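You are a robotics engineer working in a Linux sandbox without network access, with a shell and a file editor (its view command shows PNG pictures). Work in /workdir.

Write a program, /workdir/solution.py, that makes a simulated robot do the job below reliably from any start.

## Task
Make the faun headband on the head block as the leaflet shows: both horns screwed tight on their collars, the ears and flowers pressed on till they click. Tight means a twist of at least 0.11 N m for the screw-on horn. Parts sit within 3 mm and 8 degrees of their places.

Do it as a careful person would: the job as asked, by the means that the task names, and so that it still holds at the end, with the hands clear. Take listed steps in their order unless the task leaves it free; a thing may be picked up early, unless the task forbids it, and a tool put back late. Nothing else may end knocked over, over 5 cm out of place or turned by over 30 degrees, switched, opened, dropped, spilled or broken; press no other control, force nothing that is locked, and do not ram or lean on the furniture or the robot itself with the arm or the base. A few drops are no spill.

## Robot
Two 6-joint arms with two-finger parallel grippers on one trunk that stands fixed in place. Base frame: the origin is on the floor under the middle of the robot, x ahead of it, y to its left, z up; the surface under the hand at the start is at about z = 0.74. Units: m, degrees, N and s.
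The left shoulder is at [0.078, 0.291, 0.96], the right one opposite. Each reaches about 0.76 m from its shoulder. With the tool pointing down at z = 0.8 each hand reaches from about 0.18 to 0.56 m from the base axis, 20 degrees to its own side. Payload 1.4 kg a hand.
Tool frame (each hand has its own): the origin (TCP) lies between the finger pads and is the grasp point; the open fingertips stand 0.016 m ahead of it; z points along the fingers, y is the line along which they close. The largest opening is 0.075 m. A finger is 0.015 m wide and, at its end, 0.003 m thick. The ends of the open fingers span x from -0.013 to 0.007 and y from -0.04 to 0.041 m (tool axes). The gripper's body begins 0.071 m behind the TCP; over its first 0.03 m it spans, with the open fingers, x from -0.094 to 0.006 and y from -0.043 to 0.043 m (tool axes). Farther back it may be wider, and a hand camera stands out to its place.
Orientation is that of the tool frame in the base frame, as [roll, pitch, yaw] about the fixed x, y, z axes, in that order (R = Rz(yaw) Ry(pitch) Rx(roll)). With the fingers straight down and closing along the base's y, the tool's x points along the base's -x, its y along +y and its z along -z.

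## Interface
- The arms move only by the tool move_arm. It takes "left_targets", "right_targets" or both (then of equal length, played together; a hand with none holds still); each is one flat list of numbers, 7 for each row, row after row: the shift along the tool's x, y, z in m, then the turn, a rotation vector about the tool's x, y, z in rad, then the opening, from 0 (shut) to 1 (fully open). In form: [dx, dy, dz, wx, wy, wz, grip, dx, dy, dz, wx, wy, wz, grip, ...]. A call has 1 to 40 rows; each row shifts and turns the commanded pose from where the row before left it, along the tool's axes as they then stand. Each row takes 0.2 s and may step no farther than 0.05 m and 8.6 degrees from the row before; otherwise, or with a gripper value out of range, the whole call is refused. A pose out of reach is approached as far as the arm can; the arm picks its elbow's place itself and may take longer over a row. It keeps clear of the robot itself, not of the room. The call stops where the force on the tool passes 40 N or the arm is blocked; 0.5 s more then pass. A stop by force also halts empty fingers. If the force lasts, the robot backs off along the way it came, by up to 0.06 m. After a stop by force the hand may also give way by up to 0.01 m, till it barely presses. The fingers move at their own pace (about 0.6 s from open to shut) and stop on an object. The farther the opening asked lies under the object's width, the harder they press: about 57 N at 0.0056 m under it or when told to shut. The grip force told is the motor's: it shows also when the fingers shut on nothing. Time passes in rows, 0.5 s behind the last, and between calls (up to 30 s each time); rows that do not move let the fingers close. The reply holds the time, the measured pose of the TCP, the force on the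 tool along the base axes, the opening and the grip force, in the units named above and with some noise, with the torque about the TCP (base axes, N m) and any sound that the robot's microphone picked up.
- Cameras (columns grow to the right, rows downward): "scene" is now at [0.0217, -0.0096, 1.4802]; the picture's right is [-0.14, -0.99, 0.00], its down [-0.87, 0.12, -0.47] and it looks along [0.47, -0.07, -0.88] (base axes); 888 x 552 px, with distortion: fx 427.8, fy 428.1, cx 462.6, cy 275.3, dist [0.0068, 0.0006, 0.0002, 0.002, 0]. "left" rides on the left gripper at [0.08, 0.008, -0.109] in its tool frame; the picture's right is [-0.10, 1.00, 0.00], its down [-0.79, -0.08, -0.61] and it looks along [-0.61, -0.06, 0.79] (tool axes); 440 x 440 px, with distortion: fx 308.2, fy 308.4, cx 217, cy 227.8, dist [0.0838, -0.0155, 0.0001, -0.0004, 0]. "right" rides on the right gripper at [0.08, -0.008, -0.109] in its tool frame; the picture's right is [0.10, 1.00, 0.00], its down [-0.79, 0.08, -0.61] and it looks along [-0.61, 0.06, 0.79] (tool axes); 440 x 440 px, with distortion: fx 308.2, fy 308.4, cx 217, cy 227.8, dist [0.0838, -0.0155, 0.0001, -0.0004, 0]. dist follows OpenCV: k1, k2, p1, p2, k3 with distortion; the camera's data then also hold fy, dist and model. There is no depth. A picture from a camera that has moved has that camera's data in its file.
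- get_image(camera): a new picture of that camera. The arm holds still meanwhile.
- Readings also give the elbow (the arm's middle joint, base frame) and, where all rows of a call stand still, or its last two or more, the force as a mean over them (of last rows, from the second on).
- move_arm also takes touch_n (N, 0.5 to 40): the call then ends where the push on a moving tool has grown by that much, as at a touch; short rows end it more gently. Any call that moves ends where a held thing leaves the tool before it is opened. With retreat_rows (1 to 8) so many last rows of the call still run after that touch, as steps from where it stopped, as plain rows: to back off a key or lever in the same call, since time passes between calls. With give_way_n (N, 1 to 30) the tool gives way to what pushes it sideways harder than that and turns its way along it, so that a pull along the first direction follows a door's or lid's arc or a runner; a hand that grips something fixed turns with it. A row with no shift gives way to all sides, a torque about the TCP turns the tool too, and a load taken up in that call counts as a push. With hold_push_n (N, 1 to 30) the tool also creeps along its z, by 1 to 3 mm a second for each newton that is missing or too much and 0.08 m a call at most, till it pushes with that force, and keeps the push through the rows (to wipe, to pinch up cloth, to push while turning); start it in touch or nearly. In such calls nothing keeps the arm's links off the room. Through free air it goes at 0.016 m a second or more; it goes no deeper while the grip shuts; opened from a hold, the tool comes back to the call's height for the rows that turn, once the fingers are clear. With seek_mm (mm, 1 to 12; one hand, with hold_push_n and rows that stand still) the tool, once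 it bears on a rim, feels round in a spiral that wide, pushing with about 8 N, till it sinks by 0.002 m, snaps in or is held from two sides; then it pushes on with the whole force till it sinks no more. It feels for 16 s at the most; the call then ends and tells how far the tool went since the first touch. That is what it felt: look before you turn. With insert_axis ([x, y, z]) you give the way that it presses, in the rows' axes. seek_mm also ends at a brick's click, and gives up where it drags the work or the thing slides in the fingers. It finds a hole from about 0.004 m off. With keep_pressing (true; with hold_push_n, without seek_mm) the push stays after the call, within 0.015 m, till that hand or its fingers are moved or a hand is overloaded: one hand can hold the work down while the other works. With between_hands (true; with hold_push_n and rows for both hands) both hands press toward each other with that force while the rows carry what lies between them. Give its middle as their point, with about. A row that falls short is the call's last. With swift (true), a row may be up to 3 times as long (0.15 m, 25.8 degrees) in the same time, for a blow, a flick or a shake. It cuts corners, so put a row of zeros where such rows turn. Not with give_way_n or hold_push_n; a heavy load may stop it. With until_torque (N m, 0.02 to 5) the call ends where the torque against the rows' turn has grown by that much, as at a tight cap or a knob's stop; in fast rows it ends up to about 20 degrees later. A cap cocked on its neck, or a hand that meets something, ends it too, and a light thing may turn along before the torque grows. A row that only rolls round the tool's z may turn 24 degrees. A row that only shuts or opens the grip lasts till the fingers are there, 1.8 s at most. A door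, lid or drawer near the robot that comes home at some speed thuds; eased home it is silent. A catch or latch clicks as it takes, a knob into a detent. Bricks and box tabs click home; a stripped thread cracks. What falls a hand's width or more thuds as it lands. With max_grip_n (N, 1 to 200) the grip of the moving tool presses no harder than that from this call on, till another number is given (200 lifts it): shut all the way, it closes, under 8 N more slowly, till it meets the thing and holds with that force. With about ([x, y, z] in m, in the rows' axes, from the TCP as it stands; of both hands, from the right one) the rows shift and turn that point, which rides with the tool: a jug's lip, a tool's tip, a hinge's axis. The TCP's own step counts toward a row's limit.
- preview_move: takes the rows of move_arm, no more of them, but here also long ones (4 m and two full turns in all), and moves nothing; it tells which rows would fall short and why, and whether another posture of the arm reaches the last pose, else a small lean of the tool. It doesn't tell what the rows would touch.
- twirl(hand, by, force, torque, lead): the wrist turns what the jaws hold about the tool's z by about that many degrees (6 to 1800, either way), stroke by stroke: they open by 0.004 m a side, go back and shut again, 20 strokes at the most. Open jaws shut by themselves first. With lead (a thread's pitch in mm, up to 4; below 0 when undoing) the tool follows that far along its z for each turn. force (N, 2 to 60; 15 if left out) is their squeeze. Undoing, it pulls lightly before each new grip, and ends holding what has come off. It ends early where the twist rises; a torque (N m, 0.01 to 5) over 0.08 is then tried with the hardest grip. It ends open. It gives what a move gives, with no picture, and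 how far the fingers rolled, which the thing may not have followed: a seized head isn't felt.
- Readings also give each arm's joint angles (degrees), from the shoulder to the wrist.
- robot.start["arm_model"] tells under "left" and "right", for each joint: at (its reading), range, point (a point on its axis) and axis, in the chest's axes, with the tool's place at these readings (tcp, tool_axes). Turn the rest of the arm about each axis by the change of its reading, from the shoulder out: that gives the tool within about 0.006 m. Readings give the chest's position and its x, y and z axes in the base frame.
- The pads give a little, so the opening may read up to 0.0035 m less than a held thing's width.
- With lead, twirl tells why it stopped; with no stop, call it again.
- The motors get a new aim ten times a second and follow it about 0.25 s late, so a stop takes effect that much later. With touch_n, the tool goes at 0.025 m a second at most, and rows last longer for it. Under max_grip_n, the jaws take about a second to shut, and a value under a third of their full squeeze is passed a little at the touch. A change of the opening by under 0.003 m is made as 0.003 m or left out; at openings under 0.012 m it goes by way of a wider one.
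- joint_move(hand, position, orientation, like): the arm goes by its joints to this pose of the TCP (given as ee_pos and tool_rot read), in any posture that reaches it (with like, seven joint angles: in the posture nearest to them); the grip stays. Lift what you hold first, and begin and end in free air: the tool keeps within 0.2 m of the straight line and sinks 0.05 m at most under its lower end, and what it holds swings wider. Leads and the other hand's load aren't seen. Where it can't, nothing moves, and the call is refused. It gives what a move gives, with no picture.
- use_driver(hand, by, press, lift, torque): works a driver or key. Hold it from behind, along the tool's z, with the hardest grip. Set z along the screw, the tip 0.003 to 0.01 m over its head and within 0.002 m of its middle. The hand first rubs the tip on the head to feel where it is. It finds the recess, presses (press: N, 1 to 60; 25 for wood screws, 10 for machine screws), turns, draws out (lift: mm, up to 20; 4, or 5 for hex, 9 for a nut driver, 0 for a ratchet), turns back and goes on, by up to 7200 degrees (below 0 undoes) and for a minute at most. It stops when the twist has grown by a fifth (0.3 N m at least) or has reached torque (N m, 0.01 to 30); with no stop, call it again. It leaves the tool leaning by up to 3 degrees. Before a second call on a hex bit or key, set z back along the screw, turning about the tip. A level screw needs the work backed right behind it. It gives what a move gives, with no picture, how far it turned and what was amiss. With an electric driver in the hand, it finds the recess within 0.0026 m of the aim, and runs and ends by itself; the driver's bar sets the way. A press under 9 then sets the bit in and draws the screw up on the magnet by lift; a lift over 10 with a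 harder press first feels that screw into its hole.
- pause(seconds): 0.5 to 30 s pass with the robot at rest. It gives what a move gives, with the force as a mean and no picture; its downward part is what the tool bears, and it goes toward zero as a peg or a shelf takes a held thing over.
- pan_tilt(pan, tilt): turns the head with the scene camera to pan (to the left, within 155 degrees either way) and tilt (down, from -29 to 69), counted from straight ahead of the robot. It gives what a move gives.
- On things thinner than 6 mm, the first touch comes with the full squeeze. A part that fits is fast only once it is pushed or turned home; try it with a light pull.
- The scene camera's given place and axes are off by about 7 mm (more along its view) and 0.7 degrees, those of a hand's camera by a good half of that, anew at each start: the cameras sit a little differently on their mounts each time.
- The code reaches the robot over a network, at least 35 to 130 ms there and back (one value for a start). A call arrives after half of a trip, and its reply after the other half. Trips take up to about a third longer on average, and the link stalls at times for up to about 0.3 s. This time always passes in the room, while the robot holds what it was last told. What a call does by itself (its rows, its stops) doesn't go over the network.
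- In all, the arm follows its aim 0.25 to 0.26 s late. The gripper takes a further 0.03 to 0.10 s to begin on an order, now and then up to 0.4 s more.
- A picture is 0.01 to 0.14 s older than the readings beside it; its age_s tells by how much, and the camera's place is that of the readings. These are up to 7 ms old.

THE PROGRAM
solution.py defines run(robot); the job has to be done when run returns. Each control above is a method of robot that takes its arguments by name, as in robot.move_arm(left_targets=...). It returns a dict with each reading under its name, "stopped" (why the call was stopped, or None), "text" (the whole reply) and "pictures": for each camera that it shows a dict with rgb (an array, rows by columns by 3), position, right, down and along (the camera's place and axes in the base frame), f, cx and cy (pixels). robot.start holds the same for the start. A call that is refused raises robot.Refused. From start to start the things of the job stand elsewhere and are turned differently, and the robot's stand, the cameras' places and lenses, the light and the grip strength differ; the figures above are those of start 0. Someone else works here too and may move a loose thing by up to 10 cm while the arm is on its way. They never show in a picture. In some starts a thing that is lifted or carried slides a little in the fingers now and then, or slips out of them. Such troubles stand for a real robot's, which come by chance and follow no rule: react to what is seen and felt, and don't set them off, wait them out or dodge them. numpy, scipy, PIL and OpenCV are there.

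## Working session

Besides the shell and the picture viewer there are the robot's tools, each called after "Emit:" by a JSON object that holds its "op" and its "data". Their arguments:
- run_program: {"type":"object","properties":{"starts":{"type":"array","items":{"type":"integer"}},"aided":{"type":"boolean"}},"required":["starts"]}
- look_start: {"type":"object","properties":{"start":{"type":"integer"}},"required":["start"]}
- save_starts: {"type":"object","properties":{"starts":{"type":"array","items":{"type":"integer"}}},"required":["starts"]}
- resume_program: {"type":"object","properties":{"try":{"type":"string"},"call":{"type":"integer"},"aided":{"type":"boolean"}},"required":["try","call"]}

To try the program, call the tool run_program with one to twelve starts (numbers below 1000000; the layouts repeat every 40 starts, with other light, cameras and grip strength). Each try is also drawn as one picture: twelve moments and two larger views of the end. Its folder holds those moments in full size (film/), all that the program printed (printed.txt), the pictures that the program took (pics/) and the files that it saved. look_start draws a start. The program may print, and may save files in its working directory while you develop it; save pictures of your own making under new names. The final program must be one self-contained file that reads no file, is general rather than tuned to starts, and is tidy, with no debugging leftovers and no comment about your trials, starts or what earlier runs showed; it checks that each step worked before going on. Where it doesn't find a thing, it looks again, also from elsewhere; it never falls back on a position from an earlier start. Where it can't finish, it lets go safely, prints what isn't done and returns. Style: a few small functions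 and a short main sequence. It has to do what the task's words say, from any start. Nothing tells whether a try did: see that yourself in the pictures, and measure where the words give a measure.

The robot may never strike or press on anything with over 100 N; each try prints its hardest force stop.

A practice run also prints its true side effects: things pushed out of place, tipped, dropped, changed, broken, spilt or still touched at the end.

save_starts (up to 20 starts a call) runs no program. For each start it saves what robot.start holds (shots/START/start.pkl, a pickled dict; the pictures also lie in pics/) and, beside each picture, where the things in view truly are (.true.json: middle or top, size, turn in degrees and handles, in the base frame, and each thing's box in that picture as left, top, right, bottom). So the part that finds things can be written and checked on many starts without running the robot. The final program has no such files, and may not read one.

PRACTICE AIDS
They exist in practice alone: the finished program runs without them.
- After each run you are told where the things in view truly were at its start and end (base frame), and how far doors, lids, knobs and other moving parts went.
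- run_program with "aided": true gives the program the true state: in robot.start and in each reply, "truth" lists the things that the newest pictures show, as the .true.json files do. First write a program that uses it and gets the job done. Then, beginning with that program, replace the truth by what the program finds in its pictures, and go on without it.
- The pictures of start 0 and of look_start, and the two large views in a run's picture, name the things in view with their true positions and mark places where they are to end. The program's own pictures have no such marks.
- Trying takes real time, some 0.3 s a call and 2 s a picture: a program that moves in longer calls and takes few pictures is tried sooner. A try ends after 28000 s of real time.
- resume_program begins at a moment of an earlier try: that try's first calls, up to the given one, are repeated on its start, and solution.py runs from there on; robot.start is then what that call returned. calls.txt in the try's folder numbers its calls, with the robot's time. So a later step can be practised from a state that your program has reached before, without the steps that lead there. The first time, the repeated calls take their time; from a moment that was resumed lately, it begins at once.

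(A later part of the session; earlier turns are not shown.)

```bash
cd /workdir; cat src/10_bench.py; cat src/06_vision.py
```

```text
# ---------------------------------------------------------------- looking and getting about

GAZES = np.array([downward(yaw, tilt, roll) for yaw in range(-120, 121, 15) for tilt in range(-30, 61, 15)
                  for roll in (-35, 0, 35)])
NOOKS = (130, 0), (-150, 0), (60, 130), (60, -130), (100, 330), (100, -330), (-120, 300), (-120, -300)


class Bench:
    """Both arms, the cameras and all that is known of the things in front of them."""

    def __init__(self, robot):
        self.robot, self.belief = robot, Belief()
        self.arms = [Arm(robot, self.belief, side) for side in ('left', 'right')]
        self.arms[0].other, self.arms[1].other = self.arms[::-1]
        self.scene = Camera(self.belief, None, np.eye(4), spread(0.6, 7), 'scene')
        self.board = Frame(self.belief, None, shift((430, 0, 749)), spread(0, 0), BOARD)
        self.head = Frame(self.belief, self.board, np.eye(4), spread((0.05, 0.05, 0.3), (0.3, 0.3, 0.1)), HEAD)
        self.leaflet = Frame(self.belief, self.board, shift(500 * X), spread(0, 0), LEAFLET)
        self.parts = kit(self.head)
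        self.band, self.target = self.parts[0], np.eye(4)

    def solids(self, *without):
        things = [self.board, self.head, self.leaflet, *self.arms, *(part for part in self.parts if part.found)]
        links = [link for arm in self.arms if arm not in without for link in arm.links(arm.q)]
        fixed = [(STAND, np.eye(4)), (NEIGHBOURS, self.board.pose)]
        return [(thing.shape, thing.pose) for thing in things if thing not in without] + links + fixed

    def space(self, *without):
        return Space(self.board.pose, self.solids(*without))

    def held(self, arm):
        return next((part for part in self.parts if part.parent is arm), None)

    def idle(self):
        return [arm for arm in self.arms if not self.held(arm)]

    def go(self, arm, target, opening=None):
        """Takes the tool to a pose by a clear way, with the other arm parked unless it holds something."""
        self.target = target
        if arm.other in self.idle():
            self.park(arm.other)
        part = self.held(arm)
        carried = apply(part.state, part.shape.skin[::len(part.shape.skin) // 150 + 1]) if part else np.zeros((0, 3))
        space = self.space(arm, part)
        if opening is not None and space.clearance(arm, arm.q[None], opening)[0] > 5:
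            arm.fingers(opening)
        arm.follow(space.route(arm, posture(arm.base, target), carried), 0.7 if part else 1.0)
        arm.aim_known = False
        if np.linalg.norm((arm.pose - target)[:3, 3]) > 25:
            raise Trouble(f'the {arm.name} arm fell short')
        if opening is not None:
            arm.fingers(opening)

    def park(self, arm):
        goal = np.radians([55 * arm.sign, 0, 90, 75, 0, 0])
        if abs(goal - arm.q).max() > 0.1:
            arm.follow(self.space(arm).route(arm, goal, np.zeros((0, 3))))

    def picture(self, camera):
        return self.robot.get_image(camera=camera.name)['pictures'][camera.name]

    def look(self, camera):
        return self.study(View(self.picture(camera), camera))

    def look_with_both(self):
        return [self.look(arm.camera) for arm in self.arms]

    def study(self, view):
        """Fits all that a picture shows. The view's `shares` tell how well each thing was met."""
        view.balance(self.solids())
        near = [part for part in self.parts if part.found and (view.camera is self.scene or np.linalg.norm(part.centre - view.eye) < 400)]
        for thing in [self.head, self.board, *sorted(near, key=lambda part: part.parent is self.board)]:
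            if thing.parent is self.board and thing is not self.head:
                thing.loosen(1, 0.3)
                self.bed(thing)
            if (share := self.fit(view, thing)) is not None:
                view.shares[thing] = share
        return view

    def fit(self, view, thing):
        """Fits one thing. The head block, the band and a held part count as moved only if that fits clearly better."""
        held, others = thing.parent in self.arms and view.camera is thing.parent.camera, self.solids(thing)
        if held or self.head in (thing, thing.parent):
            least = 0.75 if held else 0.65
            share = view.fit(thing, others, least)
            if share is None or share >= least:
                return share
            states, cov, least = self.belief.states(), self.belief.cov.copy(), max(share + 0.08 * held, 0.5)
            (thing.slide if held else self.jostle)(1.5)
            if (moved := view.fit(thing, others, least) or 0) >= least or share < 0.5:
                return moved
            self.belief.cov = cov
            self.belief.correct(states, np.zeros(len(cov)))
        return view.fit(thing, others)

    def jostle(self, times=1):
        """Allows for the head block having given way to a touch, and the band within the play of its rests."""
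        self.head.loosen(*times * np.array([(0.03, 0.03, 0.4), (0.3, 0.3, 0.02)]), np.zeros(3))
        if self.band.parent is self.head:
            self.band.loosen(*times * np.array([(0.4, 1.5, 0.5), (0.4, 0.4, 0.3)]), np.zeros(3))
            for k, play in ((0, 0.015), (2, 0.01), (3, 0.7), (4, 1.5), (5, 0.8)):
                self.belief.measure(self.band.slope_from(self.head)[k], -to_twist(self.band.offset)[k], play)

    def bed(self, part):
        """Uses the fact that a part lying about touches the board or the table."""
        points = apply(part.state, part.shape.skin)
        heights = points[:, 2] + BOARD_THICK * (abs(points[:, :2]) > BOARD_HALF).any(1)
        k, up = heights.argmin(), part.state[2, :3]
        slope = np.r_[np.cross(part.shape.skin[k], up), up] @ part.slope_from(self.board)
        if abs(heights[k]) < 3:
            self.belief.measure(slope, -heights[k], 0.6)

    def viewpoint(self, arm, target, known=(), distance=(190, 240, 300, 370, 450), subject=None, busy=()):
        """The cheapest tool pose with a free sight of a point, from another side than the `known` eyes.

        It leaves room for the other arm to take the `busy` postures.
        """
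        tools = np.concatenate([shift(target) @ GAZES @ shift(-apply(arm.camera.state, (0, -0.2 * far, far))) for far in distance])
        q = posture(arm.base, tools)
        tools, q = tools[arm.slack(q) > 8], q[arm.slack(q) > 8]
        for other in busy:
            roomy = distances(arm.spine(q), arm.other.spine(other[None])).min((1, 2)) > 175
            tools, q = tools[roomy], q[roomy]
        rays = apply(tools, arm.camera.state[:3, 3]) - target
        cost = np.linalg.norm(rays, axis=1) / 40 + np.linalg.norm(q - arm.q, axis=1)
        cost -= 6 * unit(rays)[:, 2] * (target[2] < self.board.pose[2, 3] + 50)
        for eye in known:
            cost += 10 * (unit(rays) @ unit(eye - target)) ** 4
        space = Space(self.board.pose, self.solids(*self.idle()) + arm.other.solids(busy))
        solids = self.solids(*self.idle(), subject)
        for k in np.argsort(cost):
            eye, sight = target + rays[k], np.r_[np.eye(3), -np.eye(3)] * 6 - rays[k]
            if space.clearance(arm, q[k:k + 1], FULL_OPENING, enough=25)[0] >= 25:
                first = np.min([shape.hit(apply(inverse(T), eye), sight @ T[:3, :3])[0] for shape, T in solids], axis=0)
                if (first > 0.93).sum() >= 5:
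                    return cost[k], tools[k]
        return NEVER, None

    def peer(self, target, known=(), arms=None, **options):
        """Looks at a point with the hand that suits best, or with the head if no hand has a free sight."""
        choices = [(*self.viewpoint(arm, target, known, **options), arm) for arm in arms or self.idle()]
        cost, tool, arm = min(choices, key=lambda choice: choice[0], default=(NEVER, None, None))
        if cost == NEVER:
            return self.look(self.scene)
        with suppress(Trouble):
            self.go(arm, tool, FULL_OPENING)
        return self.look(arm.camera)

    def find_board(self):
        """Finds the head block, and with it the board, in the head camera's picture."""
        for tilt in (56, 48, 64):
            self.robot.pan_tilt(pan=0, tilt=tilt)
            picture = self.picture(self.scene)
            self.scene.state = camera_pose(picture)
            view, height, shifts = View(picture, self.scene), TABLE + BOARD_THICK + 90, lattice((60, 60, 0), 3)
            ahead, finds = (abs(view.plane(height)[..., :2] - (450, 0)) < 300).all(-1), []
            for pixel in view.blobs(['head'], ahead, 50, 4):
                at = view.at_height(pixel, height) - 90 * Z
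                scores = view.match(HEAD, [shift(at)], shifts, np.zeros_like(ahead))[0]
                finds.append(Find(scores.max(), None, shift(at + shifts[scores.argmax()])))
            for find in best(finds, 4):
                self.board.put(None, find.pose, (0.1, 0.1, 1.5), (8, 8, 2))
                view.balance(self.solids())
                if all((view.fit(thing, self.solids(thing)) or 0) >= 0.5 for thing in (self.head, self.board)):
                    return view
        raise Trouble('the head block is not in sight')

    def find_leaflet(self, view):
        """Finds the leaflet behind the board. If it is not made out, it counts as standing right at the board's edge."""
        def fit_from(at, least=NEVER):
            self.leaflet.put(self.board, self.board.pose @ shift(at) @ turn(Y, 27), (0.1, 1, 2.5), (8, 8, 0.5))
            return view.fit(self.leaflet, self.solids(self.leaflet), least) or 0
        if fit_from(max(lattice((30, 60, 0), 15) + (200, 0, -BOARD_THICK), key=fit_from), 0.5) < 0.5:
            fit_from((165, 0, -BOARD_THICK))

    def find_parts(self, view):
        """Searches a picture for the parts whose places are not known: first the band, which may hide others."""
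        for parts in ([self.band], self.parts):
            views, finds = [view.keep(self.solids())], []
            for kind in dict.fromkeys(part.kind for part in parts if not part.found):
                rough = [best(guesses(views, kind, at, 0.7 * kind.shape.radius + 5), 2) for at in leads(views[0], self.board.pose, kind)]
                finds += [refine(views, self.board.pose, find) for find in best(sum(rough, []), 8)]
            self.adopt([find._replace(score=find.score - 0.2 * find.kind.blunders_near(find.pose)) for find in finds])

    def adopt(self, finds):
        """Gives the best finds to the parts that are missing, one to a place. Twins get the seats on their sides."""
        for score, kind, T in best(finds, len(finds)):
            part = next((part for part in self.parts if part.kind is kind and not part.found), None)
            rivals = [other for other in self.parts if other.found and other.overlaps(kind.shape, T)]
            if part and score > max([CONVINCING, *(other.found for other in rivals)]):
                for other in rivals:
                    other.found = 0
                part.found, part.shape, part.down = score, kind.shape, -T[2, :3]
                part.put(self.board, T, 3, 2.5)
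        for a, b in itertools.combinations([part for part in self.parts if part.found and part.parent is self.board], 2):
            if a.kind is b.kind and (a.centre - b.centre)[1] * a.seat[1, 3] < 0:
                a.seat, b.seat = b.seat, a.seat

    def inspect(self, part):
        """Finds out from two sides where a loose part lies, and whether it is not rather one that looks alike."""
        at, views = part.centre, []
        for _ in range(2):
            views.append(self.peer(at, [view.eye for view in views], subject=part).keep(self.solids(part)))
        kinds = dict.fromkeys(other.kind for other in self.parts if not other.done and other.kind.resembles(part.kind))
        rough = [find for kind in kinds for find in guesses(views, kind, ground(self.board.pose, at), 15 + kind.shape.radius / 5)]
        find, = best([refine(views, self.board.pose, find) for find in [Find(0, part.kind, part.pose), *rough]], 1)
        part.found = 0
        if find.score > 2 * CONVINCING:
            min((other for other in self.parts if other.kind is find.kind and not other.done), key=lambda other: other.found).found = 0
        self.adopt([find])
        if not part.found:
            part.kind.blunders.append(at)
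            raise Trouble('it is not where it was')

    def scout(self, parts, places):
        """Looks at places of the board with the hands, as long as one of these parts is missing."""
        for x, y in places:
            if not all(part.found for part in parts):
                self.find_parts(self.peer(apply(self.board.pose, (x, y, 15)), distance=(300, 370)))

    def search(self, part):
        """Looks for a part with the head, then with the hands, and last among what has been taken for other parts."""
        for arm in self.arms:
            self.park(arm)
        view = self.look(self.scene)
        for other in self.parts:
            if other.parent is self.board and view.denies(other):
                other.found = 0
        self.find_parts(view)
        self.scout([part], NOOKS)
        for other in sorted(self.parts, key=lambda other: not other.kind.resembles(part.kind)):
            if not part.found and other.found and other.parent is self.board:
                with suppress(Trouble):
                    self.inspect(other)
        if not part.found:
            raise Trouble('it is nowhere to be seen')

    def calibrate(self, arm):
        """Learns where the camera sits on the hand, then how far the joints are off, from views of the board."""
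        for opening in (15, FULL_OPENING):
            arm.fingers(opening)
            View(self.picture(arm.camera), arm.camera).fit(arm, [])
        eyes = []
        for x, y, distance in ((0, 0, 400), (0, 60, 360), (0, 0, 300), (-60, 300, 300), (60, 220, 300), (0, 40, 260), (0, 0, 260)):
            target = apply(self.board.pose, (x, y * arm.sign, 170 if y < 100 else 30))
            eyes.append(self.peer(target, eyes[-2:], [arm], distance=[distance]).eye)

    def survey(self):
        for arm in self.arms:
            arm.take_aim()
            arm.follow([np.r_[arm.q[0], np.radians([0, 90, 75]), arm.q[4:]]])
            self.park(arm)
        view = self.find_board()
        self.find_leaflet(view)
        self.find_parts(view)
        for arm in self.arms:
            self.calibrate(arm)
        self.scout(self.parts, NOOKS[:2])
        nouns = [part.noun for part in self.parts]
        self.parts.sort(key=lambda part: (nouns.index(part.noun), -part.seat[1, 3]))


# ---------------------------------------------------------------- seeing

# Bits of edge. The rows tell how far each moves along its normal for a twist of the thing.
Outline = namedtuple('Outline', 'points pixels normals lengths colours rows')
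Tripod = namedtuple('Tripod', 'pose tint')


def sample(image, at):
    flat = np.clip(at, -9, 9999).reshape(len(at), -1, 2).astype(np.float32)
    return cv2.remap(image, flat, None, cv2.INTER_LINEAR).reshape(at.shape[:-1] + image.shape[2:])


def tones_of(rgb):
    r, g, b = cv2.split(np.log(np.float32(rgb) + 8))
    return cv2.merge([(r + g + b) / 3, r - 1.4 * g + 0.4 * b, g - b])


def likeness(tones, colour):
    mean, scatter = np.float32(COLOURS[colour])
    return 1 / (1 + (((tones - mean) / scatter) ** 2).sum(-1) ** 2 / 50)


def contrast_of(tones, ground):
    return np.linalg.norm((tones - ground) / np.float32([0.3, 0.08, 0.16]), axis=-1).clip(0, 1)


def camera_pose(picture):
    axes = Rotation.from_matrix(np.c_[picture['right'], picture['down'], picture['along']]).as_matrix()
    return pose(axes, 1000 * np.asarray(picture['position']))


class View:
    """One picture, freed of lens distortion. It holds as long as its camera does not move."""

    def __init__(self, picture, camera):
        self.camera, self.shares = camera, {}
        self.f, self.c = np.array([picture['f'], picture.get('fy', picture['f'])]), np.array([picture['cx'], picture['cy']])
        self.size = np.array(picture['rgb'].shape[1::-1])
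        K = np.r_[np.c_[np.diag(self.f), self.c], [Z]]
        at = cv2.initUndistortRectifyMap(K, np.array(picture.get('dist', np.zeros(5))), None, K, self.size, cv2.CV_32FC2)[0]
        self.rgb = cv2.remap(np.float32(picture['rgb']), at, None, cv2.INTER_CUBIC, borderMode=cv2.BORDER_REPLICATE).clip(0, 255)
        self.valid = np.float32(((at > 3) & (at < self.size - 4)).all(-1))
        self.tones, self.contrast = tones_of(cv2.GaussianBlur(self.rgb, (0, 0), 0.8)), np.ones_like(self.valid)

    @property
    def eye(self):
        return self.camera.pose[:3, 3]

    def shows(self, thing):
        return self.shares.get(thing, 0) >= 0.5

    def denies(self, thing):
        return self.shares.get(thing, 1) < 0.5

    def project(self, points):
        """Pixel and depth of points."""
        seen = apply(inverse(self.camera.pose), points)
        return seen[..., :2] / np.maximum(seen[..., 2:], 1) * self.f + self.c, seen[..., 2]

    def rays(self, pixels):
        flat = (pixels - self.c) / self.f
        return np.insert(flat, 2, 1, axis=-1) @ self.camera.pose[:3, :3].T

    def at_height(self, pixels, z):
        rays = self.rays(pixels)
        return self.eye + rays * (z - self.eye[2]) / np.minimum(rays[..., 2:], -1e-3)

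    def plane(self, z):
        return self.at_height(np.dstack(np.meshgrid(*map(np.arange, self.size))), z)

    def blobs(self, colours, allowed, size, count):
        """The pixels around which these colours are denser than farther off."""
        like = np.max([likeness(self.tones - self.camera.tint, colour) for colour in colours], axis=0)
        density = np.subtract(*(cv2.GaussianBlur(like * self.contrast * allowed, (0, 0), blur) for blur in (size / 3.5, size / 1.3)))
        for _ in range(count):
            _, peak, _, pixel = cv2.minMaxLoc(density)
            if peak > 0.05:
                cv2.circle(density, pixel, int(1.8 * size), 0, -1)
                yield np.array(pixel, float)

    def paint(self, solids, corner=(0, 0), size=None, scale=1.0):
        """A picture of colour numbers for (shape, pose) pairs; 0 is empty, 255 is 'none'."""
        image, patches = np.zeros((self.size if size is None else size)[::-1], np.uint8), []
        for shape, T in solids:
            pixels, depth = self.project(apply(T, shape.points))
            pixels, first = np.int32((((pixels - corner + 0.5) * scale - 0.5) * 8).clip(-1e5, 1e5)), 0
            for colour, points in shape.pieces:
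                span, first = slice(first, first + len(points)), first + len(points)
                if depth[span].min() > 5:
                    patches.append((depth[span].mean() + 1000 * (colour == 'board'), NUMBER.get(colour, 255), pixels[span]))
        for _, number, pixels in sorted(patches, key=lambda patch: -patch[0]):
            cv2.fillConvexPoly(image, cv2.convexHull(pixels), number, shift=3)
        return image

    def balance(self, solids):
        """Takes the camera's brightness and colour cast from the board."""
        board = (self.paint(solids) == NUMBER['board']) & (self.valid > 0)
        board &= likeness((self.tones - self.camera.tint + COLOURS['board'][0]) / 2, 'board') > 0.5
        for tones, usable in ((slice(1), board), (slice(1, 3), board & (self.rgb.max(-1) < 245))):
            if usable.sum() > 3000:
                self.camera.tint[tones] = (np.median(self.tones[usable], axis=0) - COLOURS['board'][0])[tones]

    def match(self, shape, poses, shifts, hidden):
        """How well the colours of a shape meet the picture, for each pose moved by each shift."""
        centre = apply(poses[0], shape.centre)
        slides = self.project(centre + shifts)[0] - self.project(centre)[0]
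        pixels = self.project(apply(np.array(poses), shape.points))[0].reshape(-1, 2).clip(-20, self.size + 20)
        scale = min(1.0, max(60 / (np.ptp(pixels, axis=0).max() + 1), 0.35))
        corner, slack = pixels.min(0) - 5 / scale, min(int(abs(slides).max() * scale) + 1, 60)
        size = np.int32(np.ptp(pixels, axis=0) * scale) + 11
        grid = corner + (np.dstack(np.meshgrid(*map(np.arange, size + 2 * slack))) - slack + 0.5) / scale - 0.5
        tones, shown = sample(self.tones, grid) - self.camera.tint, sample(self.valid * ~hidden, grid)
        contrast, scores = sample(self.contrast, grid), []
        maps = {colour: (likeness(tones, colour) * contrast - 0.4) * shown for colour in set(shape.colours) - {'none'}}
        for T in poses:
            image = self.paint([(shape, T)], corner, size, scale)
            around = cv2.dilate(image, np.ones((9, 9))) * (cv2.dilate(image, np.ones((3, 3))) == 0)
            met, total = 0, 0
            for colour, like in maps.items():
                inside, outside = image == NUMBER[colour], around == NUMBER[colour]
                stamp = inside / (inside.sum() + 1) - outside / (outside.sum() + 0.2 * inside.sum() + 1)
                weight = (inside.sum() + 1e-6) ** 0.4
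                met, total = met + cv2.matchTemplate(like, np.float32(weight * stamp), cv2.TM_CCORR), total + weight
            scores.append(sample(met, slides * scale + slack) / total)
        return np.array(scores)

    def outline(self, shape, T, others):
        """The bits of edge that should show against another colour."""
        bits = shape.rim(apply(inverse(T), self.eye))
        points = apply(T, shape.middle[bits])
        pixels, depth = self.project(points)
        keep = (depth > 20) & (sample(self.valid, pixels) > 0.9)
        bits, points, pixels, depth = bits[keep], points[keep], pixels[keep], depth[keep]
        run = self.project(points + shape.run[bits] @ T[:3, :3].T)[0] - pixels
        inward = self.project(points + unit(apply(T, shape.centres[shape.piece[bits]]) - points))[0] - pixels
        normals = unit(run)[:, ::-1] * (1, -1)
        normals *= -np.sign((normals * inward).sum(1, keepdims=True))
        eye, rays = self.eye, self.rays(np.vstack([pixels - 1.2 * normals, pixels + 0.8 * normals, pixels + 2.5 * normals]))
        nearest, met = np.full(len(rays), np.inf), np.full(len(rays), '', 'U8')
        mine = np.zeros(len(rays), bool)
        for solid, place in [(shape, T), *others]:
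            far, piece = solid.hit(apply(inverse(place), eye), rays @ place[:3, :3])
            closer = far < nearest
            nearest[closer], met[closer], mine[closer] = far[closer], solid.colours[piece[closer]], place is T
        own, met = shape.colours[shape.piece[bits]], met.reshape(3, -1)
        alike = (met == own) | (mine.reshape(3, -1) & shape.blends)
        keep = (own != 'none') & alike[0] & ~alike[1:].any(0) & (nearest.reshape(3, -1)[2] > depth - 5)
        points, normals, relative = shape.middle[bits[keep]], normals[keep], inverse(self.camera.pose) @ T
        seen, across = apply(relative, points), normals * self.f
        slopes = np.c_[across, -(across * seen[:, :2]).sum(1) / seen[:, 2]] / seen[:, 2:] @ relative[:3, :3]
        return Outline(points, pixels[keep], normals, np.linalg.norm(run[keep], axis=1).clip(0, 6), own[keep],
                       np.c_[np.cross(points, slopes), slopes])

    def edges(self, outline, reach):
        """The offset of the likeliest edge along each normal, the trust in it, and the share of the outline that is met."""
        steps = np.arange(-int(2 * reach) - 6, int(2 * reach) + 7) / 2
        at = outline.pixels[:, None] + steps[:, None] * outline.normals[:, None]
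        rgb = sample(self.rgb, at)
        change = 300 * np.linalg.norm(gaussian_filter1d(rgb, 1.4, axis=1, order=1), axis=2) / (rgb.mean(2).clip(0, 110) + 30)
        tones, like = sample(self.tones, at) - self.camera.tint, np.zeros(change.shape)
        for colour in set(outline.colours):
            like[outline.colours == colour] = likeness(tones[outline.colours == colour], colour)
        here, before, after, steps = change[:, 6:-6], change[:, 5:-7], change[:, 7:-5], steps[6:-6]
        good = ((here >= before) & (here > after) & (here > 3)) * here / (here + 10) * sample(self.valid, at[:, 6:-6])
        good = good * (0.05 + like[:, 2:-10]) * (1.2 - like[:, 11:-1]) * np.exp(-0.85 * (steps / reach) ** 2)
        best = np.arange(len(good)), good.argmax(1)
        fine = (before - after)[best] / np.minimum((before + after - 2 * here)[best], -1e-6) / 4
        offsets, good = np.where(good[best] > 0, steps[best[1]] + fine, 0), good[best]
        share = np.average((good > 0.1) & (abs(offsets) < 1.2), weights=outline.lengths)
        return offsets, good * outline.lengths / (1 + (4 * offsets / reach) ** 2) / reach, share

    def pull(self, thing, others, start, sigmas):
        """Pulls a thing's outline onto the picture, looking for it within so many standard deviations."""
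        belief, reach = thing.belief, None
        step = np.zeros(len(belief.cov))
        while reach is None or reach > 1.5:
            outline, slope = self.outline(thing.shape, thing.pose, others), thing.slope_from(self.camera)
            rows, doubt = outline.rows, slope @ belief.cov @ slope.T
            if outline.lengths.sum() < 25:
                return None
            if reach is None:
                reach = min(sigmas * (1 + np.sqrt(((rows @ doubt) * rows).sum(1).mean())), 16 if sigmas < 4 else 90)
            if reach > 16:
                slides = lattice((reach, reach), 2)
                shifts = slides / self.f * self.project(thing.centre)[1] @ self.camera.pose[:3, :2].T
                offsets = outline.normals @ slides[self.match(thing.shape, [thing.pose], shifts, self.covered(others, thing.centre)).argmax()]
                trust, reach = outline.lengths / outline.lengths.sum(), 12
            else:
                offsets, trust, share = self.edges(outline, max(reach, 2.5))
                reach *= 0.75
            weight, drive = rows.T @ (rows * trust[:, None]), rows.T @ (trust * offsets)
            flaw = self.flaw(outline.points, inverse(self.camera.pose) @ thing.pose)
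            damping = np.linalg.inv(np.eye(6) + weight @ flaw)
            weight = damping @ weight
            step = belief.gain(slope, weight) @ (damping @ drive + weight @ slope @ step)
            belief.correct(start, step)
        surprise = (slope @ step) @ np.linalg.solve(doubt + flaw, slope @ step)
        return share - 0.04 * max(np.sqrt(surprise) - 3, 0), step, slope, weight

    def fit(self, thing, others, least=0.5):
        """Keeps the best fit if that share of the outline is met. Returns the share, or None if the thing is out of sight."""
        belief, start, best = thing.belief, thing.belief.states(), None
        for sigmas in (3, 7, 1.6):
            result = self.pull(thing, others, start, sigmas)
            belief.correct(start, np.zeros(len(belief.cov)))
            if result and (not best or result[0] > best[0] + 0.04):
                best = result
            if not best or best[0] > 0.75:
                break
        if best and best[0] >= least:
            belief.correct(start, best[1])
            belief.narrow(*best[2:])
        return best and best[0]

    def flaw(self, points, relative):
        """The doubt that stays in any fit, since models and edges are slightly off."""
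        middle = points.mean(0)
        ray = apply(relative, middle) @ relative[:3, :3]
        far, size = np.linalg.norm(ray), np.linalg.norm(points.std(0))
        blur = np.hypot(0.12, 0.2 * far / self.f[0])
        doubt = spread(np.degrees(blur / size), blur) + block_diag(np.zeros((3, 3)), np.outer(ray, ray) * (1.5 * blur / size) ** 2)
        return adjoint(shift(middle)) @ doubt @ adjoint(shift(middle)).T

    def covered(self, solids, at):
        """The pixels taken by solids, as far as they may lie in front of a point."""
        far = np.linalg.norm(at - self.eye)
        return self.paint([(shape, T) for shape, T in solids
                           if shape is not BOARD and np.linalg.norm(apply(T, shape.centre) - self.eye) < far]) > 0

    def keep(self, solids):
        """A copy for finding what stands out from the table. It stays true when the camera and these solids move on."""
        kept, reach = copy.copy(self), np.clip(45 * self.f[0] / (self.eye[2] - TABLE), 1, 100)
        ground = tones_of(cv2.medianBlur(np.uint8(self.rgb), 2 * int(reach) + 1))
        kept.camera, kept.solids = Tripod(self.camera.pose, self.camera.tint.copy()), solids
        kept.contrast = contrast_of(self.tones, ground)
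        return kept
```

View /workdir/runs/038_start56/o001f.jpg

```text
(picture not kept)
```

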